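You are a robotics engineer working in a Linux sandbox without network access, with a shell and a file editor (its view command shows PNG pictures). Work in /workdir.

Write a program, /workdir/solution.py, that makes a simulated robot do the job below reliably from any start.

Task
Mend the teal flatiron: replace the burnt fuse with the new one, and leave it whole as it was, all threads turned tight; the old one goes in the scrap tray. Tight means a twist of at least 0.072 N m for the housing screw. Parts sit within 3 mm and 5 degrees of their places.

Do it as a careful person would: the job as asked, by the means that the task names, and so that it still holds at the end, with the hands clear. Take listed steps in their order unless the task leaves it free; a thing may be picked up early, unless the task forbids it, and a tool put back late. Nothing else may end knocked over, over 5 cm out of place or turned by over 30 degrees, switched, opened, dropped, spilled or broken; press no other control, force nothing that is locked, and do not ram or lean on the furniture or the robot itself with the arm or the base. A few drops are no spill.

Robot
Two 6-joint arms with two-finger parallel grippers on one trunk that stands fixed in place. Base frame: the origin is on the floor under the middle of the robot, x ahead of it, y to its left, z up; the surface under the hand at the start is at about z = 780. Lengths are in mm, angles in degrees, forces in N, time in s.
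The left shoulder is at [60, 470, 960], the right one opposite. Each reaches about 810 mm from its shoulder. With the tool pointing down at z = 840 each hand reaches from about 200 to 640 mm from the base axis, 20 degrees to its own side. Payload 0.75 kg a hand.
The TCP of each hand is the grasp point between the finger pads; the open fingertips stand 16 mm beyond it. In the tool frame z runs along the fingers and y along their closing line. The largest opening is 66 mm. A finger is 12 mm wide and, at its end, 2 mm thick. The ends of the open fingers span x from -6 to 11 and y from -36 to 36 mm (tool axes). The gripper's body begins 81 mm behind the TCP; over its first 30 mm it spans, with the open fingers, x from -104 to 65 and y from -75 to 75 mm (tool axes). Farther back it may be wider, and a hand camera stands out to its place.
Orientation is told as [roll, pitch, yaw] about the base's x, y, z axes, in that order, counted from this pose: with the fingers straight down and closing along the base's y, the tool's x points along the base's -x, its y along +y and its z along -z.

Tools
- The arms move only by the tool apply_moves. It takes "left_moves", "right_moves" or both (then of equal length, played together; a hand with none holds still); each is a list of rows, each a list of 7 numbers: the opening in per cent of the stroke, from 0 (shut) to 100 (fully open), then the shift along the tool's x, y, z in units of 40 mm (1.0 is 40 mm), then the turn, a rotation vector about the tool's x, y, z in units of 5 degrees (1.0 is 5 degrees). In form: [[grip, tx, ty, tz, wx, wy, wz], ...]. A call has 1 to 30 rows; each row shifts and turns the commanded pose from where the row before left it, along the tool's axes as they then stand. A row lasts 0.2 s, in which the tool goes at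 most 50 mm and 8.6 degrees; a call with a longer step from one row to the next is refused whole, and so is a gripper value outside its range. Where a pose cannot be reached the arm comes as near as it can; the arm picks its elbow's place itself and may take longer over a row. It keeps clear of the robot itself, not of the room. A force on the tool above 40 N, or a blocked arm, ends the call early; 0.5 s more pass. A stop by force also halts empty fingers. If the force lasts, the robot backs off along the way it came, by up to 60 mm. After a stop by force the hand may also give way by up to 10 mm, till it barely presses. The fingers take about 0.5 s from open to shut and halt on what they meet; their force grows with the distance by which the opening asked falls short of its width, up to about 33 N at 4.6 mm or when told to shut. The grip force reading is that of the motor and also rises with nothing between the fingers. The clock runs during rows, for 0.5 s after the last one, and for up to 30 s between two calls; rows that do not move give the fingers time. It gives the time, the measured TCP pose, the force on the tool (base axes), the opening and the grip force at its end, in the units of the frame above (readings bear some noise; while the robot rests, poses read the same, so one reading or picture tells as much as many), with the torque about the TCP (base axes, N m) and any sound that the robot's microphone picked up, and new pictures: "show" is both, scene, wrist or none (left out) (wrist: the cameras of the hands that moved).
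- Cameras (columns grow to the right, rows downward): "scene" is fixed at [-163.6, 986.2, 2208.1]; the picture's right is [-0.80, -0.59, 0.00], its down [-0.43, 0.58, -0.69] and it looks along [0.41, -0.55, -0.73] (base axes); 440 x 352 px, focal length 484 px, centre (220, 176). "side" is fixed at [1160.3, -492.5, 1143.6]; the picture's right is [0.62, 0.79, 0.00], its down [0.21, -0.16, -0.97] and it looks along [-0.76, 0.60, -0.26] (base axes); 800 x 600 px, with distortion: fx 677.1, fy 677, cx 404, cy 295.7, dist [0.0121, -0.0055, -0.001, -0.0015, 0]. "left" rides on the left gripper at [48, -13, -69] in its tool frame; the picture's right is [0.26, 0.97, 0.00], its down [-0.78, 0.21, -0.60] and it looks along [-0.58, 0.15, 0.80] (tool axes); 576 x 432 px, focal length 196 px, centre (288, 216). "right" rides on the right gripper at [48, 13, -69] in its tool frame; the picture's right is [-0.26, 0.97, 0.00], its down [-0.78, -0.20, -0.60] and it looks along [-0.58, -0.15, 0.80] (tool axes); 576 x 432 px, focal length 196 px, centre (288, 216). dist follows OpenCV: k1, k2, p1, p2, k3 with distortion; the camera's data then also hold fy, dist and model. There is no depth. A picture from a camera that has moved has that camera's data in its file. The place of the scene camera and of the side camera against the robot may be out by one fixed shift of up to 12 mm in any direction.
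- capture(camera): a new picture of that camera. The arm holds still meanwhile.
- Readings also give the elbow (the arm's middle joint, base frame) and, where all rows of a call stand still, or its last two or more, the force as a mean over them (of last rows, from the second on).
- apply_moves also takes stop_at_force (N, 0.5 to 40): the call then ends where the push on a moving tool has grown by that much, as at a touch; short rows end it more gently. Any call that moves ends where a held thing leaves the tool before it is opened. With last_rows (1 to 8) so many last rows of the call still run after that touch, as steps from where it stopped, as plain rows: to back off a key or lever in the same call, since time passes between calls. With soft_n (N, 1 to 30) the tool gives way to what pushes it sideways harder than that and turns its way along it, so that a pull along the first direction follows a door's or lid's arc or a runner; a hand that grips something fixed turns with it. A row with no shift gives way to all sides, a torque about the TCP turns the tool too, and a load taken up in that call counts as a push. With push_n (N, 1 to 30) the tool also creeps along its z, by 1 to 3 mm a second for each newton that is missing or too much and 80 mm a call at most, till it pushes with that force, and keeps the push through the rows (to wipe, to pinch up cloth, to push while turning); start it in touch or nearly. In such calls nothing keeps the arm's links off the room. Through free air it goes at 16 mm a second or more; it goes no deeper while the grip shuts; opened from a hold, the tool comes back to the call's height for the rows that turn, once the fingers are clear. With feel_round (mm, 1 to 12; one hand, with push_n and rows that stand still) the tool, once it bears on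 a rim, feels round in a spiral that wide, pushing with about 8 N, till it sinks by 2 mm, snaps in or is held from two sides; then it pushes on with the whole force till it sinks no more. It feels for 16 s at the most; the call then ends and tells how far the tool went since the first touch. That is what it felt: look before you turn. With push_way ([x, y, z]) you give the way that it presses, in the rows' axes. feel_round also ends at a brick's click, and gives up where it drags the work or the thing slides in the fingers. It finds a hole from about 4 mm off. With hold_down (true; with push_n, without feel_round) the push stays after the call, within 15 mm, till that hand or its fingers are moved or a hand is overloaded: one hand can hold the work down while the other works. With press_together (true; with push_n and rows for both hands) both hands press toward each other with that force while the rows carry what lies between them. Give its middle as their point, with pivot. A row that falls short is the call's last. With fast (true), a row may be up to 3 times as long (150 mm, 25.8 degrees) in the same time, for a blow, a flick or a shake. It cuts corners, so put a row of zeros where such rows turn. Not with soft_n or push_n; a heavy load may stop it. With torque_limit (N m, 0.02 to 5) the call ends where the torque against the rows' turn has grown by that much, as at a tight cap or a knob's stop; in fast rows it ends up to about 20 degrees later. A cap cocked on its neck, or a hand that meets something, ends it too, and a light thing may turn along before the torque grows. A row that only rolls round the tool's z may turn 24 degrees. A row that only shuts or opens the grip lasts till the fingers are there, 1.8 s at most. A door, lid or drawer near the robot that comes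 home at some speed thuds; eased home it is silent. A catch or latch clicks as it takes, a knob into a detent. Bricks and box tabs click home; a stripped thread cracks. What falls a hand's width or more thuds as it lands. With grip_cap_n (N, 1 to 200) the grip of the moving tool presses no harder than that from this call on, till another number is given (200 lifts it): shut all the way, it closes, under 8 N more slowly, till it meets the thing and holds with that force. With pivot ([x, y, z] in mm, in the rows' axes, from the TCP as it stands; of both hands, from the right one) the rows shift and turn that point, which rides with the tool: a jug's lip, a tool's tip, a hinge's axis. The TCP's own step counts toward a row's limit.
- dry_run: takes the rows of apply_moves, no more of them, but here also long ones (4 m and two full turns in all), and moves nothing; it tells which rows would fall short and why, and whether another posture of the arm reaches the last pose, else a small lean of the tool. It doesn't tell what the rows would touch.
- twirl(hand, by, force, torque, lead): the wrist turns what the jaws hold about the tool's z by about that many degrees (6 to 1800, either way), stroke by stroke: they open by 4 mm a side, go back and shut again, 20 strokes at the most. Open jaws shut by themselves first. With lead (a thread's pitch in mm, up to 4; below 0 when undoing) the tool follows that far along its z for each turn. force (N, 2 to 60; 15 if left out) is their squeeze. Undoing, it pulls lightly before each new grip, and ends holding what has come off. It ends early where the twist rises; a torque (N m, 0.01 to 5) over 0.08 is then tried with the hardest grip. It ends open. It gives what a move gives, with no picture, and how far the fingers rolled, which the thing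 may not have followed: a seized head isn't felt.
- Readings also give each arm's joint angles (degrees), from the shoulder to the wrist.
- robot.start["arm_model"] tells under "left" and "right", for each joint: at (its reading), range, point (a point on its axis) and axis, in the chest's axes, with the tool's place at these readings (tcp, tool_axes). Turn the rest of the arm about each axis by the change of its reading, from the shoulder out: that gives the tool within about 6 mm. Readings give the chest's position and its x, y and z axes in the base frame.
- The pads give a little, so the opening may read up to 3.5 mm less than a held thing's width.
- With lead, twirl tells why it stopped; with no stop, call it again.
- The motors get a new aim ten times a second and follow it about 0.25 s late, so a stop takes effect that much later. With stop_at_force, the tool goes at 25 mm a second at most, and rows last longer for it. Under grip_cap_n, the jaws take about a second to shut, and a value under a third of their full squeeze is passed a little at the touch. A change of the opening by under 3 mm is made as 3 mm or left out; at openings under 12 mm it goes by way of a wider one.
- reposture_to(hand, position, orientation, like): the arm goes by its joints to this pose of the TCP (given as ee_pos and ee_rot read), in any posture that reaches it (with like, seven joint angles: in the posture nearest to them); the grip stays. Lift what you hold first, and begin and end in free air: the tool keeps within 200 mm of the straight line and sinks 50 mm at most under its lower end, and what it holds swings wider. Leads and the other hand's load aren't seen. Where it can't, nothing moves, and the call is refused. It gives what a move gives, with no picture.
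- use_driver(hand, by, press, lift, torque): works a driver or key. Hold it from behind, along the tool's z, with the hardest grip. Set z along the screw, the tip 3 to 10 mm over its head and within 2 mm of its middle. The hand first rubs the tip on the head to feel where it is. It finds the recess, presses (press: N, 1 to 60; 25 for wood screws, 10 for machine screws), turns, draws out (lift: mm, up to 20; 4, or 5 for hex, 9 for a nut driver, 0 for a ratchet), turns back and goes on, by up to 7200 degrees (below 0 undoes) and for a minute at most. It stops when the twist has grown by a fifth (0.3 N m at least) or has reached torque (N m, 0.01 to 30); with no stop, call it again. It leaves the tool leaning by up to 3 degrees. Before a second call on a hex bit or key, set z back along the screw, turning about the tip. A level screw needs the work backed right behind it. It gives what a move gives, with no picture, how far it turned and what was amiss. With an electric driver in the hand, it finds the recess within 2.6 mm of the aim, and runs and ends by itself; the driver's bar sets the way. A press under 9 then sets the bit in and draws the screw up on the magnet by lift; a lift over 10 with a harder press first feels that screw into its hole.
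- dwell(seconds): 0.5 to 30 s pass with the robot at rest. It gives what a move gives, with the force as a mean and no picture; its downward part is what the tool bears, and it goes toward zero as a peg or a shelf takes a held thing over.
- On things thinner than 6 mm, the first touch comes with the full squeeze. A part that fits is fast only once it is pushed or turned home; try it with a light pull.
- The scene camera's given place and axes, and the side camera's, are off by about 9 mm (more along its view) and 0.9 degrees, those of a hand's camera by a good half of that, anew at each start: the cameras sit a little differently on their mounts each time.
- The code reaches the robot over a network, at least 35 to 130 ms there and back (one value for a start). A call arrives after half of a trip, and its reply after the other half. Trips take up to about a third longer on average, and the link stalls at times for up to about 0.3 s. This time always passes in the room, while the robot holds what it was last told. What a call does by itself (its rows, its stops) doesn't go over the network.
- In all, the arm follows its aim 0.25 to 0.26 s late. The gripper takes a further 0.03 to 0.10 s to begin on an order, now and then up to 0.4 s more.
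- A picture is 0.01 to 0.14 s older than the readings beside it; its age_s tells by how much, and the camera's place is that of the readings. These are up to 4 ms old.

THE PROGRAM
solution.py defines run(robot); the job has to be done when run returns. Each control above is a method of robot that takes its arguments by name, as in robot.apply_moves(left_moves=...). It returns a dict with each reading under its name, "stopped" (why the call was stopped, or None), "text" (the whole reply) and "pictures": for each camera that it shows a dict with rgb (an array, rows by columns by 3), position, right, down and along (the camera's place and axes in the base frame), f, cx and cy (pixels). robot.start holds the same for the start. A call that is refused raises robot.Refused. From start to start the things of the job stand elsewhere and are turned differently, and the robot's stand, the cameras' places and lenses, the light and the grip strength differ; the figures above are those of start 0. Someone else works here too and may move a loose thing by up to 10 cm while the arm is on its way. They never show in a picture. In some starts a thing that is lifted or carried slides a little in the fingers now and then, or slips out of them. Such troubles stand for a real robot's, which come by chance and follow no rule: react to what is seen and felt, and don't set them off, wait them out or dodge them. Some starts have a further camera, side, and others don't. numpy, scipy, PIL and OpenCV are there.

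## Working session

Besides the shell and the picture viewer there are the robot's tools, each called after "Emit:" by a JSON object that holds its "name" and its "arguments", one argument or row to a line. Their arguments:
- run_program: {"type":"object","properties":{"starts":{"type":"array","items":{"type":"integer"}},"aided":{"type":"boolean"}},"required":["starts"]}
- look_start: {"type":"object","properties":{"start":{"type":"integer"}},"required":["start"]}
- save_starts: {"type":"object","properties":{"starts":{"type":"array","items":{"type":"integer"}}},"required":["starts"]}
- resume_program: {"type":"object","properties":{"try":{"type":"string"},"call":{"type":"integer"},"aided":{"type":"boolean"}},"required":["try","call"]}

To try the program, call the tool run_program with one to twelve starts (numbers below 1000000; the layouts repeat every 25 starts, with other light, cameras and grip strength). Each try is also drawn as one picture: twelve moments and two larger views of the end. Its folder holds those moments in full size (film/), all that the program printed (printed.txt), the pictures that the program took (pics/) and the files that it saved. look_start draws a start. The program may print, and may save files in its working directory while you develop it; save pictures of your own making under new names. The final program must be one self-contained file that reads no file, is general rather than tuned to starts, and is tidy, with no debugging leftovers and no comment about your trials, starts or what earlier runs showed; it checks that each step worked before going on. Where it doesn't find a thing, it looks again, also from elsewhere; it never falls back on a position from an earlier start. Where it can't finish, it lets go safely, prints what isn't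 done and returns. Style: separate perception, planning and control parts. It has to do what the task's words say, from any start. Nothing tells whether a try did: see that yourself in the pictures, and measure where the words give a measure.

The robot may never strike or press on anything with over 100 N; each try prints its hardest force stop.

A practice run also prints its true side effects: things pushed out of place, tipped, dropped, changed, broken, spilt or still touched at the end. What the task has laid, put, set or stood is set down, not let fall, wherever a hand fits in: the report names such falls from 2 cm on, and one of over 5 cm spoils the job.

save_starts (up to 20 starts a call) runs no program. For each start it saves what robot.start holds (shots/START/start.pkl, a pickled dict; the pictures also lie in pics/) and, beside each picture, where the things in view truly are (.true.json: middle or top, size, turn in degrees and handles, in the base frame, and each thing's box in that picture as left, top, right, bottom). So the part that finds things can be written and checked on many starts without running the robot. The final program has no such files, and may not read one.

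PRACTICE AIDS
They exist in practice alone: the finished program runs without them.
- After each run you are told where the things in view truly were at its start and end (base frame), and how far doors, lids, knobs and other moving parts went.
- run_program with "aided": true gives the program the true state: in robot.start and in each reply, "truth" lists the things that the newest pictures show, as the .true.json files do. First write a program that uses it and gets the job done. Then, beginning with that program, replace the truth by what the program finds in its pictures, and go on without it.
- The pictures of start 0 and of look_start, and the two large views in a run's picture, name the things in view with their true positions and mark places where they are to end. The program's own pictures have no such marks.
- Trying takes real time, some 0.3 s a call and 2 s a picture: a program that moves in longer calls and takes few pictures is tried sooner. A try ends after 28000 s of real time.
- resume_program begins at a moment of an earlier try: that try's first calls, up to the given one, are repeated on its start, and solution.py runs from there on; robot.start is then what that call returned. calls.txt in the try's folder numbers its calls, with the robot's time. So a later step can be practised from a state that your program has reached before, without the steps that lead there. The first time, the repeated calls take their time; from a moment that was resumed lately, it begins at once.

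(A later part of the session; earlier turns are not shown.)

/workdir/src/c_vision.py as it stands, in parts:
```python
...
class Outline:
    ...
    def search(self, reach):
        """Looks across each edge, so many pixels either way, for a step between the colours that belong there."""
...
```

```bash
cd /workdir; for n in 137 148; do echo ---- $n; awk '/== take the housing/{f=1} f' runs/058_start$n/log.txt | cut -c1-210 | head -48; done
```

```text
---- 137
 898.8  390 == take the housing off wall 1559
 898.8  390 <parking move(grip(left lean 0 w 29.5 hd -0) -> [416.9 461.9 758.8] y-179.9 t0.0) 
 906.9  392 <travel right [ 308.9 -495.7 1080.3] e[-1.1 -2.2  0.3  0.1 -0.2  0.3] F[-0.1 -0.5 -0.8] tz -0.020 gap 13.7 
 910.8  394 <travel left [ 418.1  462.3 1072. ] e[ 1.1  0.5 -1.5 -0.1  0.1 -0.1] F[-1.7  0.3 -2.3] tz -0.040 gap 65.9 
 910.8  395 VIEW 56 left screw [407, 25, 855] y6.0 t0| screw [405, 214, 855] y-113.0 t0
 910.8  395 <parking move(grip(left lean 0 w 29.5 hd -0) -> [516.9 462.  758.8] y-179.9 t0.0) 
 910.8  395  >pick housing grip(left lean 0 w 29.5 hd -0)
 910.8  395   >close_on iron grip(left lean 0 w 29.5 hd -0)
 918.2  397     <travel left [411.7 112.1 952.7] e[-0.2  1.4 -3.2  0.1 -0.2  0.1] F[-2.7  2.2 -0.7] tz -0.020 gap 45.9 
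 918.2  398     VIEW 57 left 
 918.2  398     sight iron q0.88 n205 d [ 0.   1.5  0.1 -0.1  0.2  0.1] sd [0.4 0.1 0.3 0.1 0.3 0.1]
 918.2  398    <locate iron [411.6 125.  855. ] [411.2 132.6 788.3] y90.8 t0.2 
 920.6  401    VIEW 58 left 
 920.6  401    sight iron q0.89 n196 d [-0.1  0.2  0.3 -0.3  0.1 -0.1] sd [0.3 0.1 0.2 0.1 0.2 0.1]
 921.8  402    <settle [412.3 112.4 930.6] e[ 0.6 -0.4  0.9 -0.4 -0.3  0.2] F[ 3.6 -4.4  0.3] tz -0.011 gap 45.9 
 925.7  406    <sink [-0.44,False] [411.7 113.  911.2] e[ 0.1  0.3 -0.4  0.4  0.5 -0.1] F[-0.2  1.2 -0.3] tz 0.010 gap 45.9 
 925.7  406    <settle [411.7 113.  911.2] e[ 0.1  0.3 -0.4  0.4  0.5 -0.1] F[-0.2  1.2 -0.3] tz 0.010 gap 45.9 
 927.0  407    <grip [0,3] [411.7 113.2 911. ]  F[0.6 0.5 5.1] tz 0.021 gap 29.5 
 927.0  407   >draw_out housing grip(left lean 0 w 29.5 hd -0)
 929.2  409     VIEW 59 left housing [402, 133, 888] y91.0 t1| screw [405, 25, 863] y12.0 t1| screw [402, 214, 865] y-118.0 t1| needle [403, 187, 855] y95.0 t1| soleplate [405, 119, 822] y91.0 t0
 929.2  409     sight housing q0.83 n170 d [ 0.4 -1.1  0.2 -0.6 -0.8  0.2] sd [0.3 0.1 0.2 0.1 0.2 0.1]
 929.2  409    <weigh_up [ 0.6 -0.2 -0.4  0.8 -0.6 -0.2] F[ 0.6  0.  -4.6] 
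 931.0  410    TEXT stopped in row 6 (left hand): the held thing left the tool; the commanded pose is now the measured one
 931.0  410    !! [] stopped in row 6 (left hand): the held thing left the tool; the commanded pose is now the measured one F [ 0.2  0.3 -2.1]
 931.0  410    >lost
 931.7  411     ** Mishap the housing slipped from the fingers
 931.7  411 == take the housing off wall 1607
 934.5  413  <travel left [408.5 113.4 960.7] e[-0.7 -0.1 -1.1  0.3  0.5 -0.1] F[-0.1 -0.6 -0.5] tz -0.000 gap 45.5 
 934.5  414  VIEW 60 left housing [404, 132, 874] y90.0 t0| screw [408, 24, 857] y23.0 t37| screw [404, 214, 855] y-133.0 t0| needle [403, 186, 844] y104.0 t4
 934.5  414  sight housing q0.25 n140 d [-2.2  3.3  0.4  0.   0.5  1. ] sd [1.5 0.4 0.9 0.4 0.4 0.5]
 934.5  414  seek housing False
 934.5  414  >search housing [408.9 133.9 833.5]
 939.5  416   <travel left [ 360.9  241.5 1028.7] e[ 1.4 -1.4  0.4 -0.1 -0.4 -0.1] F[ 1.2 -1.9 -0.1] tz 0.020 gap 65.5 
 939.5  417   VIEW 61 left 
 939.5  417   cands ['0.29 [399.  83.]', '0.29 [429.  73.]', '0.26 [409.  93.]', '0.25 [409. 163.]']
 944.9  419   <travel left [458.1 135.7 966.7] e[-1.6  2.6 -1.6  0.2  0.3  0.1] F[-0.2 -0.8 -1.2] tz -0.010 gap 65.5 
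 944.9  420   VIEW 62 left 
 944.9  420   cands ['0.31 [390.  63.]', '0.30 [400.  33.]', '0.29 [390. -17.]', '0.29 [420.  73.]']
 951.9  422   <travel left [359.2  22.9 966.1] e[-0.7  0.1 -2.1  0.4  0.2 -0.1] F[-3.4  5.1 -2.1] tz 0.020 gap 65.5 
 951.9  423   VIEW 63 left 
 951.9  423   cands ['0.32 [420. 133.]', '0.30 [440.  93.]', '0.30 [530. 193.]', '0.29 [420. 113.]']
 958.5  425   <travel left [ 459.9  352.7 1028.3] e[ 0.6 -0.4  0.1 -0.2 -0.2  0.1] F[ 0.3 -0.5  0.3] tz -0.020 gap 65.5 
 958.5  426   VIEW 64 left 
 958.5  426   cands ['0.32 [609. 323.]', '0.32 [619. 363.]', '0.31 [609. 303.]', '0.31 [609. 343.]']
 963.4  428   <travel left [ 419.4   69.4 1019.2] e[ 1.   0.1 -0.9  0.   0.1 -0. ] F[-1.3  2.7 -0.9] tz 0.005 gap 65.5 
 963.4  429   VIEW 65 left 
 963.4  429   cands ['0.27 [630. 183.]', '0.27 [620. 183.]', '0.25 [430. 103.]', '0.25 [630. 173.]']
 967.6  431   <travel left [ 459.2  242.3 1025.9] e[-0.3 -0.7 -2.4  0.3  0.3 -0. ] F[ 0.5 -0.4 -1. ] tz -0.010 gap 65.5 
---- 148
 843.9  376 == take the housing off wall 1448
 843.9  376 <parking move(grip(left lean 0 w 29.5 hd -0) -> [307.1 357.4 761.2] y-89.3 t0.0) (cpu 2.7)
 853.0  378 <travel right [ 309.5 -494.4 1080.1] e[-0.5 -0.9  0.1 -0.2 -0.2  0.1] F[-0.6  0.3 -0.1] tz -0.000 gap 13.7 
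 857.7  380 <travel left [ 306.6  357.3 1077. ] e[-0.6 -0.1  1.1 -0.1 -0.5  0. ] F[-0.5  0.9 -0.6] tz 0.030 gap 65.9 
 857.7  381 VIEW 50 left screw [357, -24, 855] y-114.0 t0
 857.7  381 <parking move(grip(left lean 0 w 29.5 hd -0) -> [466.4 419.3 761.2] y-179.3 t0.0) 
 857.7  381  >pick housing grip(left lean 0 w 29.5 hd -0)
 857.7  381   >close_on iron grip(left lean 0 w 29.5 hd -0)
 864.9  383     <travel left [363.7  69.5 957.7] e[-0.5  0.8 -1.6  0.   0.1  0. ] F[ 0.   0.3 -0.5] tz -0.020 gap 45.7 
 864.9  384     VIEW 51 left 
 864.9  384     sight iron q0.93 n207 d [-0.3  1.4  0.5 -0.2  0.2  0.3] sd [0.3 0.1 0.3 0.1 0.3 0.1]
 864.9  384    <locate iron [363.4  82.7 858. ] [362.9  90.2 791.2] y92.3 t0.3 
 867.3  387    VIEW 52 left 
 867.3  387    sight iron q0.88 n187 d [ 0.2 -0.2  0.3 -0.1  0.   0. ] sd [0.2 0.1 0.2 0.1 0.2 0.1]
 869.4  389    <settle [364.   69.7 929.9] e[-0.1 -0.3 -2.2 -0.1  0.2  0. ] F[ 3.7 -4.5  0.5] tz 0.009 gap 45.7 
 872.4  392    <sink [-0.98,False] [364.   69.7 913.1] e[-0.1 -0.3 -1.  -0.1  0.3  0. ] F[-2.4  2.8 -0.3] tz -0.011 gap 45.7 
 872.4  392    <settle [364.   69.7 913.1] e[-0.1 -0.3 -1.  -0.1  0.3  0. ] F[-2.4  2.8 -0.3] tz -0.011 gap 45.7 
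 873.7  393    <grip [0,3] [364.4  69.9 912.9]  F[-3.8  4.3  0.8] tz -0.049 gap 29.5 
 873.7  393   >draw_out housing grip(left lean 0 w 29.5 hd -0)
 875.9  395     VIEW 53 left housing [353, 86, 889] y92.0 t1| screw [356, -22, 864] y-106.0 t1| screw [351, 166, 866] y-178.0 t1| needle [352, 139, 856] y96.0 t0| soleplate [355, 70, 822] y91.0 t0
 875.9  395     sight housing q0.84 n162 d [ 0.1 -0.7  1.3 -0.1 -0.3 -0.1] sd [0.3 0.1 0.2 0.1 0.2 0.1]
 875.9  395    <weigh_up [ 0.6 -0.2 -1.4  0.3 -0.1  0.1] F[-0.6  0.5 -5.9] 
 877.9  396    TEXT stopped in row 7 (left hand): the held thing left the tool; the commanded pose is now the measured one
 877.9  396    !! [] stopped in row 7 (left hand): the held thing left the tool; the commanded pose is now the measured one F [-0.4 -0.2 -1.8]
 877.9  396    >lost
 878.6  397     ** Mishap the housing slipped from the fingers
 878.6  397 == take the housing off wall 1498
 881.7  399  <travel left [ 362.8   72.2 1004.7] e[-0.4  0.5  0.5  0.1  0.1 -0.1] F[ 0.  -0.2  0.4] tz 0.060 gap 45.7 
 881.7  400  VIEW 54 left housing [354, 84, 874] y92.0 t0| screw [357, -26, 856] y-109.0 t32| screw [353, 163, 856] y-174.0 t31| needle [353, 138, 843] y111.0 t0
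 881.7  400  sight housing q0.46 n144 d [-0.4 13.6  0.8  0.1 -0.1 -0.9] sd [0.7 0.2 0.9 0.3 0.4 0.4]
 881.7  400  seek housing False
 881.7  400  >search housing [362.4  92.  835.9]
 886.1  402   <travel left [ 411.9  198.8 1029. ] e[ 0.8 -1.  -1.8 -0.1 -0.1 -0.2] F[-1.3  1.1 -1.1] tz 0.010 gap 65.9 
 886.1  403   VIEW 55 left 
 886.1  403   cands ['0.33 [351.  50.]', '0.30 [391.  40.]', '0.29 [581. 250.]', '0.29 [581. 240.]']
 893.3  405   <travel left [ 311.8   89.1 1029.3] e[-0.5  0.6 -1.4  0.4  0.  -0.2] F[ 0.6 -1.5  1.4] tz 0.020 gap 65.9 
 893.3  406   VIEW 56 left 
 893.3  406   cands ['0.31 [392.  79.]', '0.30 [362. 139.]', '0.29 [392.  69.]', '0.27 [362.  49.]']
 897.8  408   <travel left [ 377.7   29.6 1020.4] e[ 0.5 -0.5 -2.1 -0.2  0.1  0.2] F[-2.1  1.6 -1.6] tz 0.007 gap 65.9 
 897.8  409   VIEW 57 left 
 897.8  409   cands ['0.25 [564. 110.]', '0.25 [374.  10.]', '0.25 [584. 130.]', '0.24 [ 444. -190.]']
 904.2  411   <travel left [ 411.7  200.3 1029.9] e[ 0.6  0.6 -0.9  0.1  0.2  0. ] F[-0.8  0.3 -0.5] tz 0.010 gap 65.9 
 904.2  412   VIEW 58 left 
 904.2  412   cands ['0.33 [571. 220.]', '0.33 [561. 230.]', '0.32 [571. 240.]', '0.31 [561. 270.]']
 909.9  414   <travel left [ 310.2  493.8 1081.7] e[ 0.2  0.3  1.7 -0.1  0.1  0.2] F[ 0.5  0.  -0.8] tz -0.020 gap 65.9 
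 916.0  416   <travel right [ 418.4 -129.5 1028. ] e[ 3.5  0.7 -2.8 -0.1  0.1 -0.1] F[ 0.4 -0.2 -0.3] tz 0.020 gap 65.9 
 916.0  417   VIEW 59 right 
 916.0  417   cands ['0.27 [355.  40.]', '0.26 [345.  20.]', '0.25 [315.  -0.]', '0.24 [ 455. -260.]']
```

```bash
cd /workdir; python3 dev/turns.py 058_start125 058_start127 058_start129 058_start130 058_start135 | cut -c1-1500
```

```text
058_start125 rear 42:51/72 z850 43:110/144 z851 44:762/819 z852 45:1356/1494 z853 46:1935/2169 z855 47:2486/2844 z855 48:2702/3114 z855 63:2611/3114 z821 100:2696/3114 z855 102:2098/2439 z854 103:1487/1764 z852 104:853/1089 z851 105:606/819 z850 106:530/684 z850 107:165/414 z850 108:165/279 z850 109:165/144 z850 110:-195/-126 z850 111:-195/-261 z850 112:-204/-333 z850 113:-205/-405 z850 114:-205/-477 z850
058_start125 nose 33:53/72 z850 34:114/144 z851 35:768/819 z852 36:1189/1359 z853 37:1793/2034 z854 38:2401/2709 z855 39:2906/3249 z855 53:2879/3249 z864 53:2730/3249 z866 54:2879/3249 z821 54:2730/3249 z821 55:2879/3249 z821 55:2730/3249 z821 56:2879/3249 z821 56:2730/3249 z821 57:2879/3249 z821 57:2730/3249 z821 58:2879/3249 z821 58:2730/3249 z821 59:2879/3249 z821 59:2730/3249 z821 60:2879/3249 z821 60:2730/3249 z821 61:2879/3249 z821 61:2730/3249 z821 62:2879/3249 z821 62:2730/3249 z821 63:2760/3249 z821 76:2730/3249 z821 84:2551/3249 z905 87:2556/3249 z855 90:1968/2574 z854 91:1850/2439 z854 92:1260/1764 z852 93:787/1224 z851 94:396/549 z850 95:33/279 z850 96:25/144 z850 97:20/72 z850 98:19/0 z850 99:18/-72 z850
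058_start127 rear 46:53/72 z850 47:114/144 z851 48:608/819 z852 49:1204/1494 z853 50:1755/2169 z854 51:2342/2844 z855 52:2705/3249 z855 53:2701/3249 z855 121:2660/3249 z855 123:2044/2574 z854 124:1448/1899 z852 125:817/1224 z851 126:673/1089 z851 127:128/414 z850 128:-240/144 z850 129:-250/72 z850 130:-250/0 z850 131:-250/-72 z850
058_start127 nose 37:50/72 z850 38:112/144 z851 39:381/414 z851 40:1023/1089 z853 41:1636/1764 z854 42:2246/2439 z855 43:2870/3114 z855 44:2878/3114 z855 57:2789/3114 z866 57:2610/3114 z865 58:2788/3114 z823 58:2610/3114 z822 59:2788/3114 z823 59:2610/3114 z822 60:2788/3114 z823 60:2610/3114 z822 61:2788/3114 z823 61:2610/3114 z822 62:2788/3114 z823 62:2610/3114 z822 63:2788/3114 z823 63:2610/3114 z822 64:2788/3114 z823 64:2610/3114 z822 65:2788/3114 z823 65:2610/3114 z822 66:2788/3114 z823 66:2610/3114 z822 67:2520/3114 z823 67:2342/3114 z822 68:2520/3114 z823 68:2342/3114 z822 80:2251/3114 z822 87:2429/3114 z823 87:2251/3114 z822 95:2225/3114 z821 98:2152/3114 z901 104:1544/2439 z854 105:1419/2304 z853 106:817/1629 z852 107:582/1359 z852 108:462/1224 z851 109:285/954 z851 110:1/549 z850 111:-378/144 z850 112:-389/72 z850 113:-390/0 z850 114:-392/-72 z850 117:-393/-207 z850 118:-392/-279 z850 119:-393/-351 z850 120:-393/-423 z850
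058_start129 rear 42:49/72 z850 43:106/144 z851 44:650/819 z852 45:1238/1494 z853 46:1804/2169 z854 47:2168/2844 z855 48:2527/3114 z855 102:2500/3114 z856 104:2504/3114 z855 105:1897/2439 z854 106:1303/1764 z852 107:704/1089 z851 108:345/549 z850 109:-13/279 z850 110:-21/144 z850 111:-30/72 z850 112:-30/0 z850 113:-33/-72 z850
058_start129 nose 33:50/72 z850 34:102/144 z851 35:586/819 z852 36:1215/1494 z853 37:1818/2169 z854 38:2502/2844 z855 39:2766/3114 z855 40:2762/3114 z855 53:2706/3114 z866 53:2586/3114 z868 54:2706/3114 z821 54:2586/3114 z821 55:2706/3114 z821 55:2586/3114 z821 56:2706/3114 z821 56:2586/3114 z821 57:2706/3114 z821 57:2586/3114 z821 58:2706/3114 z821 58:2586/3114 z821 59:2706/3114 z821 59:2586/3114 z821 60:2706/3114 z821 60:2586/3114 z821 61:2706/3114 z821 61:2586/3114 z821 62:2706/3114 z821 62:2586/3114 z821 63:2527/3114 z821 63:2407/3114 z821 64:2527/3114 z821 64:2407/3114 z821 76:2227/3114 z821 80:2347/3114 z821 80:2227/3114 z821 81:2347/3114 z821 81:2227/3114 z821 86:2046/3114 z906 89:2041/3114 z855 92:1457/2439 z854 93:872/1764 z853 94:349/1089 z851 95:-18/549 z851 96:-476/144 z850 97:-844/-126 z850 98:-1205/-396 z850 99:-1206/-468 z850 100:-1212/-540 z850 101:-1215/-612 z850
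058_start130 rear 42:53/72 z850 43:111/144 z851 44:401/414 z851 45:533/549 z852 46:1204/1224 z853 47:1794/1899 z854 48:2413/2574 z855 49:2898/3114 z855 50:2907/3114 z855 64:2993/3114 z821 125:2902/3114 z855 127:2295/2439 z854 128:1668/1764 z852 129:1033/1089 z851 130:950/954 z851 131:817/819 z851 132:723/549 z850 133:720/414 z850 134:359/144 z850 135:-1/-126 z850 136:-3/-198 z850 137:-3/-270 z850 138:-4/-342 z850
058_start130 nose 33:52/72 z850 34:117/144 z851 35:801/819 z852 36:1419/1494 z853 37:2020/2169 z855 38:2453/2844 z855 39:2813/3114 z855 54:2727/3114 z868 54:2632/3114 z869 55:2727/3114 z821 55:2632/3114 z821 56:2727/3114 z821 56:2632/3114 z821 57:2727/3114 z821 57:2632/3114 z821 58:2727/3114 z821 58:2632/3114 z821 59:2727/3114 z821 59:2632/3114 z821 60:2727/3114 z821 60:2632/3114 z821 61:2727/3114 z821 61:2632/3114 z821 62:2727/3114 z821 62:2632/3114 z821 63:2727/3114 z821 63:2632/3114 z821 64:2728/3114 z821 94:2634/3114 z821 102:2453/3114 z909 108:1852/2439 z854 109:1251/1764 z852 110:909/1359 z852 111:368/684 z850 112:-72/279 z850 113:-432/9 z850 114:-794/-261 z850 115:-1158/-531 z850 116:-1159/-666 z850 117:-1159/-801 z850 118:-1519/-1071 z850 119:-1516/-1206 z850 120:-1877/-1476 z850 121:-2237/-1746 z850 122:-2245/-1818 z850 123:-2246/-1890 z850 124:-2248/-1962 z850
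058_start135 rear 42:50/72 z850 43:101/144 z851 44:620/819 z852 45:1215/1494 z853 46:1790/2169 z854 47:2346/2844 z855 48:2544/3114 z855 49:2549/3114 z855 52:2538/3114 z868 118:1942/2439 z854 119:1312/1764 z852 120:1185/1629 z852 121:688/954 z851 122:366/414 z850 123:-1/144 z850 124:-9/72 z850 125:-13/0 z850 126:-17/-72 z850 129:-18/-207 z850 130:-19/-279 z850 131:-19/-351 z850 132:-21/-423 z850
058_start135 nose 33:59/72 z850 34:121/144 z851 35:712/819 z852 36:1330/1494 z853 37:1965/2169 z855 38:2600/2844 z855 39:2859/3114 z855 40:2820/3114 z855 53:2807/3114 z867 60:2734/3114 z822 61:2807/3114 z820 63:2868/3114 z820 63:2795/3114 z822 64:2868/3114 z820 64:2795/3114 z822 92:2822/3114 z855 94:2228/2439 z854 95:1631/1764 z852 96:1032/1089 z851 97:723/684 z850 98:295/144 z850 99:-71/-126 z850 100:-432/-396 z850 101:-792/-666 z850 102:-794/-738 z850 103:-795/-810 z850 104:-795/-882 z850 107:-795/-1017 z850 108:-795/-1152 z850 109:-1156/-1557 z850 110:-1516/-1827 z850 111:-1515/-1899 z850 112:-1516/-1971 z850 113:-1518/-2043 z850 114:-1521/-2115 z850 115:-1521/-2187 z850
```

```bash
cd /workdir; awk '$1>1290 && $1<1480' runs/058_start127/log.txt | cut -c1-230 | grep -v -e '<settle' -e TEXT
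```

```text
1295.2  678  <sink [-0.76,True] [354.5 -32.2 836.8] e[ 0.7 -1.5 -0.8  0.6  0.1  0.1] F[-2.9  6.1  5.8] tz 0.073 gap 27.1 
1295.2  678 >release
1297.2  680  <grip [42,3] [354.7 -32.8 837.7]  F[ 1.5 -2.4 -0.1] tz 0.008 gap 42.2 
1299.6  682  <back_off [354.9 -32.3 880.8]  F[ 0.7 -1.7 -2.2] tz 0.021 gap 42.2 
1302.1  684   resync left lead was [-0.  -3.   0.3 -0.1 -0.5 -0.1] moved [-0.3  0.4 -2.6  0.1  0.  -0. ] 
1302.1  684  <travel left [354.4 -32.  878.5] e[-0.1  0.2 -3.3  0.2  0.  -0.1] F[ 4.1 -6.1  0.7] tz -0.011 gap 42.2 
1302.1  685  VIEW 83 left soleplate [355, -31, 822] y91.0 t0
1302.1  685  sight iron q0.84 n254 d [-0.  -0.9 -0.9 -0.1  0.1  0. ] sd [0.2 0.1 0.2 0.2 0.1 0.1]
1302.1  685 <locate iron [354.1 -25.6 817.9] [353.9 -17.9 788.7] y91.1 t0.1 
1302.1  685 == put the tank on wall 2038
1302.1  685 >bring tank [[353.9 -17.9 788.7] y91.1 t0.1] [[ 0.1  0.1 40. ]]
1302.1  685  <carry [move(grip(left lean 0 w 32.5 hd -0) -> [353.9 -17.9 788.7] y91.1 t0.1),True] 
1302.1  685   >pick tank grip(left lean 0 w 32.5 hd -0)
1302.1  685    >close_on tank grip(left lean 0 w 32.5 hd -0)
1312.7  688      <travel left [459.9 132.5 864.4] e[ 0.  -0.5 -2.6  0.2  0.  -0. ] F[ 2.8 -3.8  0.9] tz -0.010 gap 45.1 
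1312.7  689      VIEW 84 left 
1312.7  689      sight tank q0.83 n268 d [-0.   0.   0.2  0.1  0.5  0. ] sd [0.1 0.1 0.2 0.3 0.2 0.1]
1312.7  689     <locate tank [482.6 109.4 803. ] [493.8 116.2 760. ] y30.1 t0.5 
1315.0  692     VIEW 85 left 
1315.0  692     sight tank q0.83 n245 d [-0.  -0.1  0.1  0.   0.6 -0.1] sd [0.1 0.1 0.2 0.2 0.2 0.1]
1321.1  698     <sink [-1.15,False] [459.  133.1 821. ] e[-0.8  0.1 -1.1  0.4  0.3 -0.1] F[-2.6  1.   0.2] tz -0.030 gap 45.1 
1324.5  701     <grip [0,3] [460.2 133.1 822.9]  F[ 2.  -1.8 -0.6] tz 0.019 gap 32.9 
1327.1  703    <back_off [459.1 134.5 869.7]  F[-0.6  0.5 -4. ] tz -0.011 gap 32.9 
1327.1  703  <pick [459.1 134.5 869.7]  F[-0.6  0.5 -4. ] tz -0.011 gap 32.9 
1329.1  704  !! [] stopped in row 4 (left hand): the held thing left the tool; the commanded pose is now the measured one F [ 2.5 -2.7  0.9]
1329.1  704  >lost
1329.8  705   ** Mishap the tank slipped from the fingers
1329.8  705 == put the tank on wall 2060
1329.8  705 >bring tank [[353.9 -17.9 788.7] y91.1 t0.1] [[ 0.1  0.1 40. ]]
1329.8  705  <carry [move(grip(left lean 0 w 32.5 hd -0) -> [353.9 -17.9 788.7] y91.1 t0.1),True] 
1329.8  705   >pick tank grip(left lean 0 w 32.5 hd -0)
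1329.8  705    >close_on tank grip(left lean 0 w 32.5 hd -0)
1333.0  707      <travel left [453.8 124.8 865. ] e[ 0.3  0.8 -1.8  0.1 -0.   0.2] F[-2.4  2.  -0.3] tz -0.010 gap 45.1 
1333.0  708      VIEW 86 left tank [469, 123, 807] y31.0 t0
1333.0  708      sight tank q0.11 n270 d [ 3.2  1.   0.4 -0.1  0.2 -1.9] sd [0.3 0.6 0.5 0.4 0.3 0.6]
1333.0  708      seek tank False
1333.0  708      >search tank [477.7 101.6 802.8]
1339.8  710       <travel left [ 403.4   91.7 1027.9] e[-0.8 -0.1 -1.8  0.2  0.3  0. ] F[-3.2  4.2 -2. ] tz 0.030 gap 66.0 
1339.8  711       VIEW 87 left screw [571, 311, 823] y0.0 t0| screw [382, 312, 822] y-178.0 t0
1339.8  711       cands ['0.68 [472. 121.]', '0.55 [472. 130.]', '0.55 [453. 111.]', '0.55 [472. 121.]']
1345.6  713       <travel left [439.1 149.7 964.1] e[ 0.1  1.   0.1 -0.2 -0.   0.2] F[-1.3 -0.3 -1.4] tz 0.019 gap 66.0 
1345.6  714       VIEW 88 left 
1345.6  714       seek tank True [469.1 121.7 802.7] y31.0
1345.6  714      ** Mishap the tank was not where it had been
1345.6  714 == put the tank on wall 2072
1345.6  714 >bring tank [[353.9 -17.9 788.7] y91.1 t0.1] [[ 0.1  0.1 40. ]]
1345.6  714  <carry [move(grip(left lean 0 w 32.5 hd -0) -> [353.9 -17.9 788.7] y91.1 t0.1),True] 
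1345.6  714   >pick tank grip(left lean 0 w 32.5 hd -0)
1345.6  714    >close_on tank grip(left lean 0 w 32.5 hd -0)
1351.7  716      <travel left [445.5 144.9 865.1] e[-0.4 -0.1 -1.7  0.1  0.2 -0.1] F[-1.4 -0.3 -0.5] tz 0.010 gap 45.1 
1351.7  717      VIEW 89 left 
1351.7  717      sight tank q0.86 n266 d [-0.1  0.2  0.   0.   0.5 -0.1] sd [0.1 0.1 0.2 0.3 0.2 0.1]
1351.7  717     <locate tank [469.  121.8 802.8] [480.1 128.7 759.7] y30.9 t0.5 
1354.0  720     VIEW 90 left 
1354.0  720     sight tank q0.83 n243 d [ 0.3  0.2  0.1  0.   0.6 -0. ] sd [0.1 0.1 0.2 0.2 0.2 0.1]
1362.0  728     <sink [-0.39,False] [446.1 145.2 821.8] e[-0.1 -0.2 -0.4  0.3  0.2 -0. ] F[ 0.  -0.9  2.2] tz 0.009 gap 45.1 
1363.4  729     <grip [0,3] [446.  145.3 821.3]  F[-0.7  0.8  3.9] tz 0.012 gap 33.1 
1365.9  731    <back_off [444.8 146.5 867.9]  F[-0.2  0.9 -3.1] tz 0.010 gap 33.1 
1365.9  731  <pick [444.8 146.5 867.9]  F[-0.2  0.9 -3.1] tz 0.010 gap 33.1 
1371.0  733 <travel left [321.1 -38.7 895.6] e[-1.3  1.  -1.2  0.4  0.2 -0.1] F[-2.3  6.3 -2.1] tz 0.011 gap 33.1 
1371.0  733 >insert tank [15,[-18,0,29.80]] [0. 0. 0.] y0.0 t0.0 [0. 0. 0.]
1371.0  734   VIEW 91 left tank [353, -29, 880] y91.0 t1
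1371.0  734   sight tank q0.77 n178 d [-0.5  0.4  1.4  0.4 -0.3  0.2] sd [0.2 0.1 0.2 0.2 0.2 0.2]
1371.0  734  <weigh_up [-0.2 -0.6 -1.1  0.4  0.4 -0.2] F[-2.3  6.3 -2.1] 
1371.0  734  sight iron q0.84 n41 d [-0.   0.2 -0.   0.  -0.   0.2] sd [1.1 0.3 0.5 0.2 0.2 0.4]
1380.4  742  <thread [322.2 -38.2 858.4] e[-0.8  1.7 -6.3  0.9  0.5 -0.1] F[-3.8  6.6 -1.8] tz 0.010 gap 33.1 focus e[-1.1  2.2 -6.5  0.9  0.5 -0.1] 
1385.3  747  <sink [0.87,True] [323.9 -41.1 850.6] e[ 0.9 -1.1  0.9  0.6  0.3 -0.1] F[-5.   8.4  7.4] tz -0.020 gap 33.1 
1385.3  747 >release
1387.5  749  <grip [45,3] [324.  -41.6 850.6]  F[ 0.8 -2.4  0.1] tz -0.002 gap 45.1 
1389.9  751  <back_off [323.8 -40.1 895.5]  F[ 0.2  0.7 -2.6] tz 0.041 gap 45.1 
1392.4  753   resync left lead was [-0.1 -0.2 -0.9  0.1  0.2  0.1] moved [-0.   0.   1.8  0.   0.   0. ] 
1392.4  753  <travel left [323.7 -40.2 895.9] e[-0.3  0.9  0.4  0.2  0.3  0.1] F[-2.7  5.8 -1.2] tz -0.009 gap 45.1 
1392.4  754  VIEW 92 left needle [408, 311, 826] y-175.0 t0
1392.4  754  sight iron q0.84 n420 d [ 0.4 -0.2 -0.1  0.1  0.4  0.1] sd [0.1 0.1 0.2 0.2 0.2 0.1]
1392.4  754 <locate iron [354.5 -25.8 818.7] [354.1 -18.  789.6] y91.2 t0.4 
1392.4  754 == put the housing on wall 2117
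1392.4  754 >bring housing [[354.1 -18.  789.6] y91.2 t0.4] [[ 0.3 -0.1 54. ]]
1392.4  754  <carry [move(grip(left lean 14 w 29.5 hd -0) -> [354.1 -18.  789.6] y91.2 t0.4),True] 
1392.4  754   >pick housing grip(left lean 14 w 29.5 hd -0)
1392.4  754    >close_on housing grip(left lean 14 w 29.5 hd -0)
1400.4  756      <travel left [484.  310.4 928.4] e[ 0.4  0.6 -0.5  0.1 -0.1  0.2] F[ 0.4  0.4 -0.9] tz 0.010 gap 45.1 
1400.4  757      VIEW 93 left 
1400.4  757      sight housing q0.82 n167 d [-0.1  0.2 -0.  -0.1  0.1  0.1] sd [0.4 0.2 0.4 0.2 0.3 0.2]
1400.4  757     <locate housing [463.3 310.2 834.8] [463.1 310.1 760.1] y179.7 t0.1 
1402.9  760     VIEW 94 left 
1402.9  760     sight housing q0.88 n132 d [-0.3 -0.   0.2 -0.1  0.1  0.1] sd [0.4 0.1 0.3 0.2 0.2 0.2]
1406.0  763     <sink [0.01,False] [481.7 310.7 884.1] e[-1.6  0.6  0.   0.1  0.4 -0. ] F[ 1.2 -0.2  1.1] tz -0.003 gap 45.1 
1408.4  765     <grip [0,3] [482.9 309.9 884.2]  F[ 0.8 -0.2  4.5] tz -0.086 gap 29.5 
1410.9  767    <back_off [480.8 310.2 930. ]  F[-0.7 -0.2 -4.2] tz -0.001 gap 29.5 
1410.9  767  <pick [480.8 310.2 930. ]  F[-0.7 -0.2 -4.2] tz -0.001 gap 29.5 
1413.7  768  !! ['heard: thud'] stopped in row 7 (left hand): the held thing left the tool; the commanded pose is now the measured one F [ 3.  -1.8  1.8]
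1413.7  768  >lost
1414.5  769   ** Mishap the housing slipped from the fingers
1414.5  769 == put the housing on wall 2138
1414.5  769 >bring housing [[354.1 -18.  789.6] y91.2 t0.4] [[ 0.3 -0.1 54. ]]
1414.5  769  <carry [move(grip(left lean 14 w 29.5 hd -0) -> [354.1 -18.  789.6] y91.2 t0.4),True] 
1414.5  769   >pick housing grip(left lean 14 w 29.5 hd -0)
1414.5  769    >close_on housing grip(left lean 14 w 29.5 hd -0)
1417.8  771      <travel left [437.  205.5 928.7] e[-0.8  0.3 -0.2 -0.2  0.1  0.1] F[-0.2  0.4 -0.1] tz 0.005 gap 46.1 
1417.8  772      VIEW 95 left housing [438, 262, 846] y164.0 t0| screw [360, 284, 821] y156.0 t0| needle [385, 277, 823] y151.0 t27
1417.8  772      sight housing q0.10 n170 d [-0.6 -0.3 -0.   0.1  0.1  1.3] sd [0.7 0.5 0.8 0.3 0.3 0.6]
1417.8  772      seek housing True [438.7 260.9 834.7] y164.1
1417.8  772      ** Mishap the housing has moved
1417.8  772 == put the housing on wall 2142
1417.8  772 >bring housing [[354.1 -18.  789.6] y91.2 t0.4] [[ 0.3 -0.1 54. ]]
1417.8  772  <carry [move(grip(left lean 14 w 29.5 hd -0) -> [354.1 -18.  789.6] y91.2 t0.4),True] 
1417.8  772   >pick housing grip(left lean 14 w 29.5 hd -0)
1417.8  772    >close_on housing grip(left lean 14 w 29.5 hd -0)
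1421.3  774      <travel left [457.6 256.4 927.8] e[-0.6  1.1 -0.9 -0.1  0.   0. ] F[ 0.8 -0.6 -0.9] tz 0.004 gap 46.1 
1421.3  775      VIEW 96 left 
1421.3  775      sight housing q0.83 n170 d [-0.7 -0.1  0.1 -0.1  0.1 -0.1] sd [0.4 0.1 0.4 0.2 0.3 0.2]
1421.3  775     <locate housing [438.  260.8 834.9] [437.8 260.7 760.2] y164.0 t0.1 
1423.9  778     VIEW 97 left 
1423.9  778     sight housing q0.89 n136 d [ 0.3 -0.2  0.3 -0.   0.1 -0. ] sd [0.5 0.1 0.3 0.2 0.3 0.2]
1429.1  783     <sink [-0.25,False] [458.1 255.8 884. ] e[ 0.3  0.8 -0.3  0.5  1.  -0.2] F[-0.8  0.5  0.4] tz -0.005 gap 46.1 
1434.4  788     <grip [0,3] [457.  255.3 884.9]  F[ 2.5 -1.7 -0.2] tz 0.024 gap 29.5 
1437.0  790    <back_off [456.4 255.5 929.6]  F[ 0.1 -0.4 -5.6] tz -0.013 gap 29.5 
1437.0  790  <pick [456.4 255.5 929.6]  F[ 0.1 -0.4 -5.6] tz -0.013 gap 29.5 
1443.7  792 <travel left [354.3 -38.3 965. ] e[-1.4  0.3 -8.3  0.6  0.3 -0.2] F[ 2.7 -4.4 -0.7] tz -0.019 gap 29.5 
1443.7  792 >insert housing [41,[54.10,0,16]] [0. 0. 0.] y-0.0 t0.0 [0. 0. 0.]
1443.7  793   VIEW 98 left housing [352, -19, 925] y91.0 t1| screw [351, 62, 901] y83.0 t1| needle [352, 34, 891] y67.0 t1
1443.7  793   sight housing q0.83 n126 d [-0.6 -1.2 -0.7 -1.5  0.7  0.1] sd [0.5 0.2 0.2 0.2 0.3 0.2]
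1443.7  793  <weigh_up [-0.1 -0.   0.2 -0.7 -1.5 -0.1] F[ 2.7 -4.4 -0.7] 
1443.7  793  sight iron q0.00 n0 d [0. 0. 0. 0. 0. 0.] sd [1.5 1.5 0.5 0.2 0.2 1. ]
1457.8  807  <thread [355.5 -39.1 947.4] e[ 0.2 -0.5 -7.1  1.   0.5  0.1] F[-1.7  2.4 -2.4] tz -0.053 gap 29.5 focus e[-0.9  1.4 -5.8  1.   0.5  0.1] 
1458.7  808  <sink [-7.03,False] [356.9 -40.  936.5] e[ 1.6 -1.4 -7.   1.5  0.8  0.1] F[-4.6  7.6 -4.5] tz 0.017 gap 29.5 
1458.7  809    VIEW 99 left housing [355, -19, 898] y91.0 t2| screw [354, 63, 877] y84.0 t2| needle [355, 36, 866] y67.0 t2
1458.7  809    sight housing q0.85 n123 d [-0.  -0.4  0.1  0.2  0.  -0. ] sd [0.5 0.2 0.2 0.2 0.3 0.2]
1458.7  809   <weigh_up [ 0.6 -0.  -0.   0.   0.2 -0. ] F[-4.6  7.6 -4.5] 
1458.7  809  <needle_hangs True 
1458.7  809 >insert housing [7.70,[-13.45,0,50]] [0. 0. 0.] y-0.0 t0.0 [0. 0. 0.]
1458.7  810   VIEW 100 left 
1458.7  810   sight housing q0.85 n123 d [-0.  -0.1  0.   0.   0.   0. ] sd [0.6 0.2 0.2 0.2 0.3 0.2]
1458.7  810  <weigh_up [ 0.1  0.  -0.  -0.   0.  -0. ] F[-4.6  7.6 -4.5] 
1458.7  810  sight iron q0.00 n0 d [0. 0. 0. 0. 0. 0.] sd [1.5 1.5 0.5 0.2 0.2 1. ]
1468.5  819  <thread [355.7 -38.3 916.8] e[ 0.3 -0.4 -4.4  0.7  0.3 -0.1] F[0.1 0.7 1.7] tz 0.015 gap 29.5 focus e[-0.1  0.6 -4.3  0.7  0.3 -0.1] 
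1471.4  822  <sink [1.89,True] [356.1 -38.7 915.4] e[ 0.7 -0.7  1.9  0.8  0.4 -0. ] F[-4.1  8.2  9.1] tz -0.003 gap 29.5 
1471.4  822 >release
1473.4  824  <grip [46,3] [355.9 -38.7 915.9]  F[ 1.7 -2.5  0.5] tz -0.022 gap 45.6 
1475.8  826  <back_off [356.1 -38.1 959.3]  F[-4.2  7.5 -2.2] tz -0.002 gap 45.6 
1478.3  828  <travel left [356.6 -38.4 958.9] e[ 0.5  0.3 -1.5  0.2 -0.   0.1] F[ 2.  -2.6  0.3] tz 0.009 gap 45.6 
1478.3  829  VIEW 101 left screw [353, 64, 855] y84.0 t0| needle [354, 37, 843] y67.0 t0
1478.3  829  sight iron q0.89 n184 d [-0.   0.7  0.3 -0.1  0.2 -0. ] sd [0.5 0.1 0.3 0.1 0.3 0.2]
1478.3  829 <locate iron [354.7 -25.2 856.6] [354.3 -17.6 789.9] y91.2 t0.2 
1478.3  829 == turn the nose screw tight wall 2221
1478.3  829 >stand_over nose
1478.3  829  <stance stance(left nose lean 16 to 0 sw 22.5) 
```

```bash
cd /workdir; awk '$1>1110 && $1<1200' runs/058_start135/log.txt | cut -c1-230 | grep -v -e '<settle'
```

```text
1111.3  543  <back_off [350.7 -38.6 869.6]  F[-0.1  0.2 -2.4] tz 0.030 gap 47.8 
1113.8  545  <travel right [351.2 -38.4 868.6] e[ 0.3 -0.7 -0.4 -0.4 -0.4  0.2] F[ 0.7 -0.3 -0.9] tz 0.019 gap 47.8 
1113.8  546  VIEW 73 right screw [443, 361, 822] y-55.0 t0| soleplate [356, 24, 822] y91.0 t0
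1113.8  546  sight iron q0.61 n415 d [ 1.   0.6  0.6 -0.2  0.5 -0.4] sd [0.1 0.1 0.2 0.2 0.1 0.1]
1113.8  546 <locate iron [350.1  19.6 818.5] [349.7  34.  789.3] y90.5 t0.5 
1113.8  546 == put the skirt on wall 1791
1113.8  546 >bring skirt [[349.7  34.  789.3] y90.5 t0.5] [[ 0.5  0.3 62. ]]
1113.8  546  <carry [move(grip(left lean 0 w 27.3 hd -0) -> [349.7  34.  789.3] y90.5 t0.5),True] 
1113.8  546   >pick skirt grip(left lean 0 w 27.3 hd -0)
1113.8  546    >close_on skirt grip(left lean 0 w 27.3 hd -0)
1122.7  549      <travel right [ 308.3 -494.  1081.1] e[-1.7 -0.5  1.1 -0.  -0.  -0.2] F[-0.3 -0.6 -1.1] tz 0.010 gap 47.8 
1128.6  551      <travel left [458.8 257.9 873.1] e[ 0.9 -0.  -1.2  0.  -0.1 -0.1] F[-1.  -0.1  0.2] tz 0.010 gap 42.1 
1128.6  552      VIEW 74 left 
1128.6  552      sight skirt q0.82 n212 d [-0.   0.  -2.3  0.   0.1  0. ] sd [0.1 0.1 0.2 0.2 0.2 0.2]
1128.6  552     <locate skirt [477.1 269.  805.3] [476.4 268.6 780.2] y29.8 t0.1 
1131.2  555     VIEW 75 left 
1131.2  555     sight skirt q0.71 n196 d [ 0.   0.  -2.4  0.   0.1 -0. ] sd [0.2 0.1 0.2 0.2 0.1 0.2]
1135.5  559     <sink [-0.49,False] [457.  258.5 828.7] e[-0.9  0.6 -0.5  0.3  0.7  0.1] F[-1.3  2.5  0.6] tz 0.001 gap 42.1 
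1139.0  562     <grip [0,3] [458.2 257.6 829. ]  F[ 1.7 -0.9 -0.6] tz -0.010 gap 27.3 
1141.5  564     TEXT stopped in row 6 (left hand): the held thing left the tool; the commanded pose is now the measured one
1141.5  564     !! [] stopped in row 6 (left hand): the held thing left the tool; the commanded pose is now the measured one F [ 0.1  0.8 -2.5]
1141.5  564     >lost
1142.3  565      ** Mishap the skirt slipped from the fingers
1142.3  565 == put the skirt on wall 1818
1142.3  565 >bring skirt [[349.7  34.  789.3] y90.5 t0.5] [[ 0.5  0.3 62. ]]
1142.3  565  <carry [move(grip(left lean 0 w 27.3 hd -0) -> [349.7  34.  789.3] y90.5 t0.5),True] 
1142.3  565   >pick skirt grip(left lean 0 w 27.3 hd -0)
1142.3  565    >close_on skirt grip(left lean 0 w 27.3 hd -0)
1145.1  567      <travel left [458.3 257.6 875.5] e[ 0.9 -0.5 -1.  -0.1 -0.1  0.1] F[-0.8  1.4 -0.5] tz 0.040 gap 42.1 
1145.1  568      VIEW 76 left skirt [480, 273, 811] y30.0 t0
1145.1  568      sight skirt q0.74 n209 d [-1.7  2.  -2.1  0.   0.1  0.1] sd [0.1 0.1 0.2 0.3 0.2 0.2]
1145.1  568     <locate skirt [475.  271.2 805.5] [474.3 270.8 780.4] y30.1 t0.1 
1147.5  571     VIEW 77 left 
1147.5  571     sight skirt q0.72 n197 d [ 0.3  0.1 -2.4  0.1  0.1 -0.1] sd [0.1 0.1 0.2 0.2 0.1 0.2]
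1154.9  578     <sink [-0.74,False] [455.7 260.1 828.4] e[-0.4 -0.1 -0.7  0.2  0.3 -0.2] F[-3.4  1.7  0.2] tz -0.000 gap 42.1 
1156.4  579     <grip [0,3] [455.7 260.5 827.9]  F[-1.2  0.2  1.7] tz 0.023 gap 27.3 
1159.1  581    <back_off [455.4 261.  875.7]  F[-0.3 -0.1 -3.8] tz 0.020 gap 27.3 
1159.1  581  <pick [455.4 261.  875.7]  F[-0.3 -0.1 -3.8] tz 0.020 gap 27.3 
1164.7  583 <travel left [349.2  12.8 905. ] e[-1.6 -0.3 -1.4  0.3  0.3 -0. ] F[-2.3  4.  -2.3] tz 0.011 gap 27.3 
1164.7  583 >insert skirt [32,[-13.45,0,26]] [0. 0. 0.] y0.0 t0.0 [0. 0. 0.]
1164.7  584   VIEW 78 left skirt [354, 37, 887] y91.0 t0
1164.7  584   sight skirt q0.74 n172 d [-0.1  0.3  0.8  0.1 -0.4  0.3] sd [0.1 0.1 0.1 0.2 0.1 0.3]
1164.7  584  <weigh_up [-0.2 -0.1 -0.8  0.4  0.1 -0.3] F[-2.3  4.  -2.3] 
1164.7  584  sight iron q0.00 n0 d [0. 0. 0. 0. 0. 0.] sd [1.5 1.5 0.5 0.2 0.2 1. ]
1174.5  592  <thread [350.3  13.  868.2] e[-0.1  0.4 -1.4  0.4  0.3  0.1] F[-1.8  2.9  3.9] tz 0.010 gap 27.3 focus e[-0.2  0.5 -1.3  0.4  0.3  0.1] 
1176.5  594  <sink [30.60,True] [350.8  12.5 868.2] e[ 0.4 -0.1 30.6  0.3  0.1  0.2] F[-0.9  1.9 11.8] tz -0.067 gap 27.3 
1178.8  596 >insert skirt [32,[-13.45,0,26]] [0. 0. 0.] y0.0 t0.0 [0. 0. 0.]
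1178.8  597   VIEW 79 left skirt [355, 38, 857] y91.0 t0
1178.8  597   sight skirt q0.68 n172 d [-0.   0.   0.  -0.   0.2 -0.1] sd [0.1 0.1 0.1 0.2 0.1 0.3]
1178.8  597  <weigh_up [-0.  -0.  -0.1 -0.2 -0.   0.1] F[ 4.6 -6.1 -1.3] 
1178.8  597  sight iron q0.00 n0 d [0. 0. 0. 0. 0. 0.] sd [1.5 1.5 0.5 0.2 0.2 1. ]
1191.8  609  <thread [351.1  11.6 868.4] e[ 0.7 -1.  -1.1  0.5  0.5 -0.1] F[-2.3  4.3  3.1] tz -0.030 gap 27.3 focus e[ 0.5 -0.8 -1.   0.5  0.5 -0.1] 
1192.8  610  <sink [30.85,True] [351.1  11.4 868.4] e[ 0.7 -1.1 30.8  0.5  0.4 -0.1] F[-1.1  3.   9.3] tz -0.031 gap 27.3 
1195.1  612 >insert skirt [32,[-13.45,0,26]] [0. 0. 0.] y0.0 t0.0 [-0.6  0.5  0. ]
1195.1  613   VIEW 80 left skirt [356, 37, 855] y91.0 t0
1195.1  613   sight skirt q0.70 n172 d [-0.  -0.  -0.1 -0.3 -0.   0. ] sd [0.1 0.1 0.1 0.2 0.1 0.3]
1195.1  613  <weigh_up [-0.1 -0.  -0.   0.  -0.3 -0. ] F[ 1.7 -2.7 -2.8] 
1195.1  613  sight iron q0.00 n0 d [0. 0. 0. 0. 0. 0.] sd [1.5 1.5 0.5 0.2 0.2 1. ]
1197.4  615  <thread [349.4  13.3 868. ] e[-0.5  0.3 -1.5  0.4  0.4 -0.2] F[-1.7  4.5  5.1] tz -0.008 gap 27.3 focus e[-0.6  0.4 -1.4  0.4  0.4 -0.2] 
```

```bash
cd /workdir; grep -l "left the tool" runs/*/log.txt runs/*/printed.txt runs/*/calls.txt 2>/dev/null | sed 's/\/[a-z]*.txt//' | sort -u; for d in runs/05[4-8]_*; do grep -H "slipped" $d/log.txt | cut -c1-120; done; for d in runs/05[578]_*; do echo -n "$d: "; grep -c '>pick' $d/log.txt; done | tr '\n' ' '; ls runs/058_start137; head -5 runs/058_start137/calls.txt
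```

```text
runs/018_start5
runs/021_start5
runs/039_start5
runs/054_start26
runs/054_start30
runs/054_start42
runs/057_start100
runs/057_start101
runs/057_start103
runs/057_start104
runs/057_start110
runs/057_start112
runs/057_start122
runs/058_start125
runs/058_start127
runs/058_start128
runs/058_start130
runs/058_start133
runs/058_start135
runs/058_start137
runs/058_start142
runs/058_start147
runs/058_start148
runs/057_start112/log.txt:1462.5  865      ** Mishap the skirt slipped from the fingers
runs/058_start127/log.txt:1329.8  705   ** Mishap the tank slipped from the fingers
runs/058_start127/log.txt:1414.5  769   ** Mishap the housing slipped from the fingers
runs/058_start135/log.txt:1142.3  565      ** Mishap the skirt slipped from the fingers
runs/058_start137/log.txt: 931.7  411     ** Mishap the housing slipped from the fingers
runs/058_start148/log.txt: 878.6  397     ** Mishap the housing slipped from the fingers
runs/055_start50: 1 runs/055_start51: 1 runs/055_start52: 1 runs/055_start53: 1 runs/055_start54: 1 runs/055_start55: 1 runs/055_start58: 1 runs/055_start60: 1 runs/055_start62: 2 runs/055_start66: 1 runs/055_start67: 1 runs/055_start72: 1 runs/057_start100: 9 runs/057_start101: 3 runs/057_start102: 0 runs/057_start103: 4 runs/057_start104: 10 runs/057_start105: 1 runs/057_start108: 3 runs/057_start110: 9 runs/057_start112: 13 runs/057_start116: 2 runs/057_start117: 9 runs/057_start122: 9 runs/058_start125: 10 runs/058_start126: 4 runs/058_start127: 14 runs/058_start128: 3 runs/058_start129: 10 runs/058_start130: 11 runs/058_start133: 10 runs/058_start135: 11 runs/058_start137: 2 runs/058_start142: 1 runs/058_start147: 10 runs/058_start148: 2 calls.txt
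film
film.png
log.txt
moves.pkl
pics
printed.txt
solution.py
views.pkl
1 0.8 s reposture_to
2 1.6 s reposture_to
3 8.3 s apply_moves
4 9.3 s apply_moves
5 10.1 s reposture_to
```

```bash
cd /workdir; for d in runs/05[578]_*; do grep -H "<weigh_up" $d/log.txt | python3 -c "
import sys,re,numpy as np
for l in sys.stdin:
    m=re.search(r'weigh_up \[(.*?)\]',l); v=np.array(m.group(1).replace('-',' -').split(),float)
    if np.abs(v[:3]).max()>2.5 or np.abs(v[3:]).max()>3: print(l[5:120].rstrip())
"; done
```

```text
057_start103/log.txt:1249.8  784    <weigh_up [ 0.8 -0.1  1.   0.2  6.3 -0.3] F[-3.7  2.2 -9.8]
057_start103/log.txt:1592.5 1013    <weigh_up [-1.3 -0.1 -2.6  0.  -0.4  0. ] F[-1.5  1.6 -4.4]
057_start104/log.txt:1216.4  788    <weigh_up [ 0.  -0.1  0.6 -0.2  5.3 -0.1] F[-2.6  3.1 -9.4]
057_start116/log.txt: 969.5  523  <weigh_up [-0.2  0.1 -0.5 -0.   5.6 -0.4] F[-1.8  0.1  4.1]
057_start116/log.txt: 978.8  531  <weigh_up [ 0.   0.2 -1.3 -1.   9.6  0.1] F[ 0.8  0.6 -2.8]
057_start116/log.txt: 987.4  538  <weigh_up [-1.7 -0.  -2.  -0.9  5.6 -0.7] F[ 0.8 -0.1  0.6]
057_start116/log.txt: 995.5  545  <weigh_up [ 0.4 -0.4 -1.5 -2.   4.5  0.1] F[ 1.3 -0.9  0.8]
058_start126/log.txt: 914.0  432    <weigh_up [-0.1 -0.2 -1.4  0.2 -6.   0.1] F[-2.6  4.2 -8.3]
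058_start126/log.txt:1157.2  566    <weigh_up [ 0.8 -0.  -1.5  0.2  4.  -0.1] F[-1.8  1.6 -4.9]
058_start127/log.txt:1021.0  459  <weigh_up [ 2.6 -0.3 -0.2  0.5 -1.3 -2.3] F[-0.7  1.8 -1.2]
058_start130/log.txt:1074.6  529  <weigh_up [ 0.6 -0.1 -3.9  0.1  0.2 -0.5] F[0.1 2.  0. ]
058_start133/log.txt:1384.0  738   <weigh_up [-0.1 -0.1 -0.5  3.4  0.4 -0.2] F[-0.9  1.7 -1. ]
058_start135/log.txt: 870.0  380    <weigh_up [-0.1 -0.3 -3.   0.3 -0.2 -0.1] F[ 0.8  0.1 -4.6]
058_start135/log.txt: 931.0  422  <weigh_up [ 1.9 -0.9  0.9  1.1  0.4 -3.4] F[ 1.3 -1.9 -0.4]
058_start137/log.txt: 296.8  132  <weigh_up [ 0.3  1.3  3.2 -0.4  0.6 -0.2] F[-6.8 -4.2 -2.2]
058_start147/log.txt:1609.5  732   <weigh_up [-1.6  0.   0.3  0.1 -4.4  0.3] F[ 2.4 -1.8 -0.2]
```

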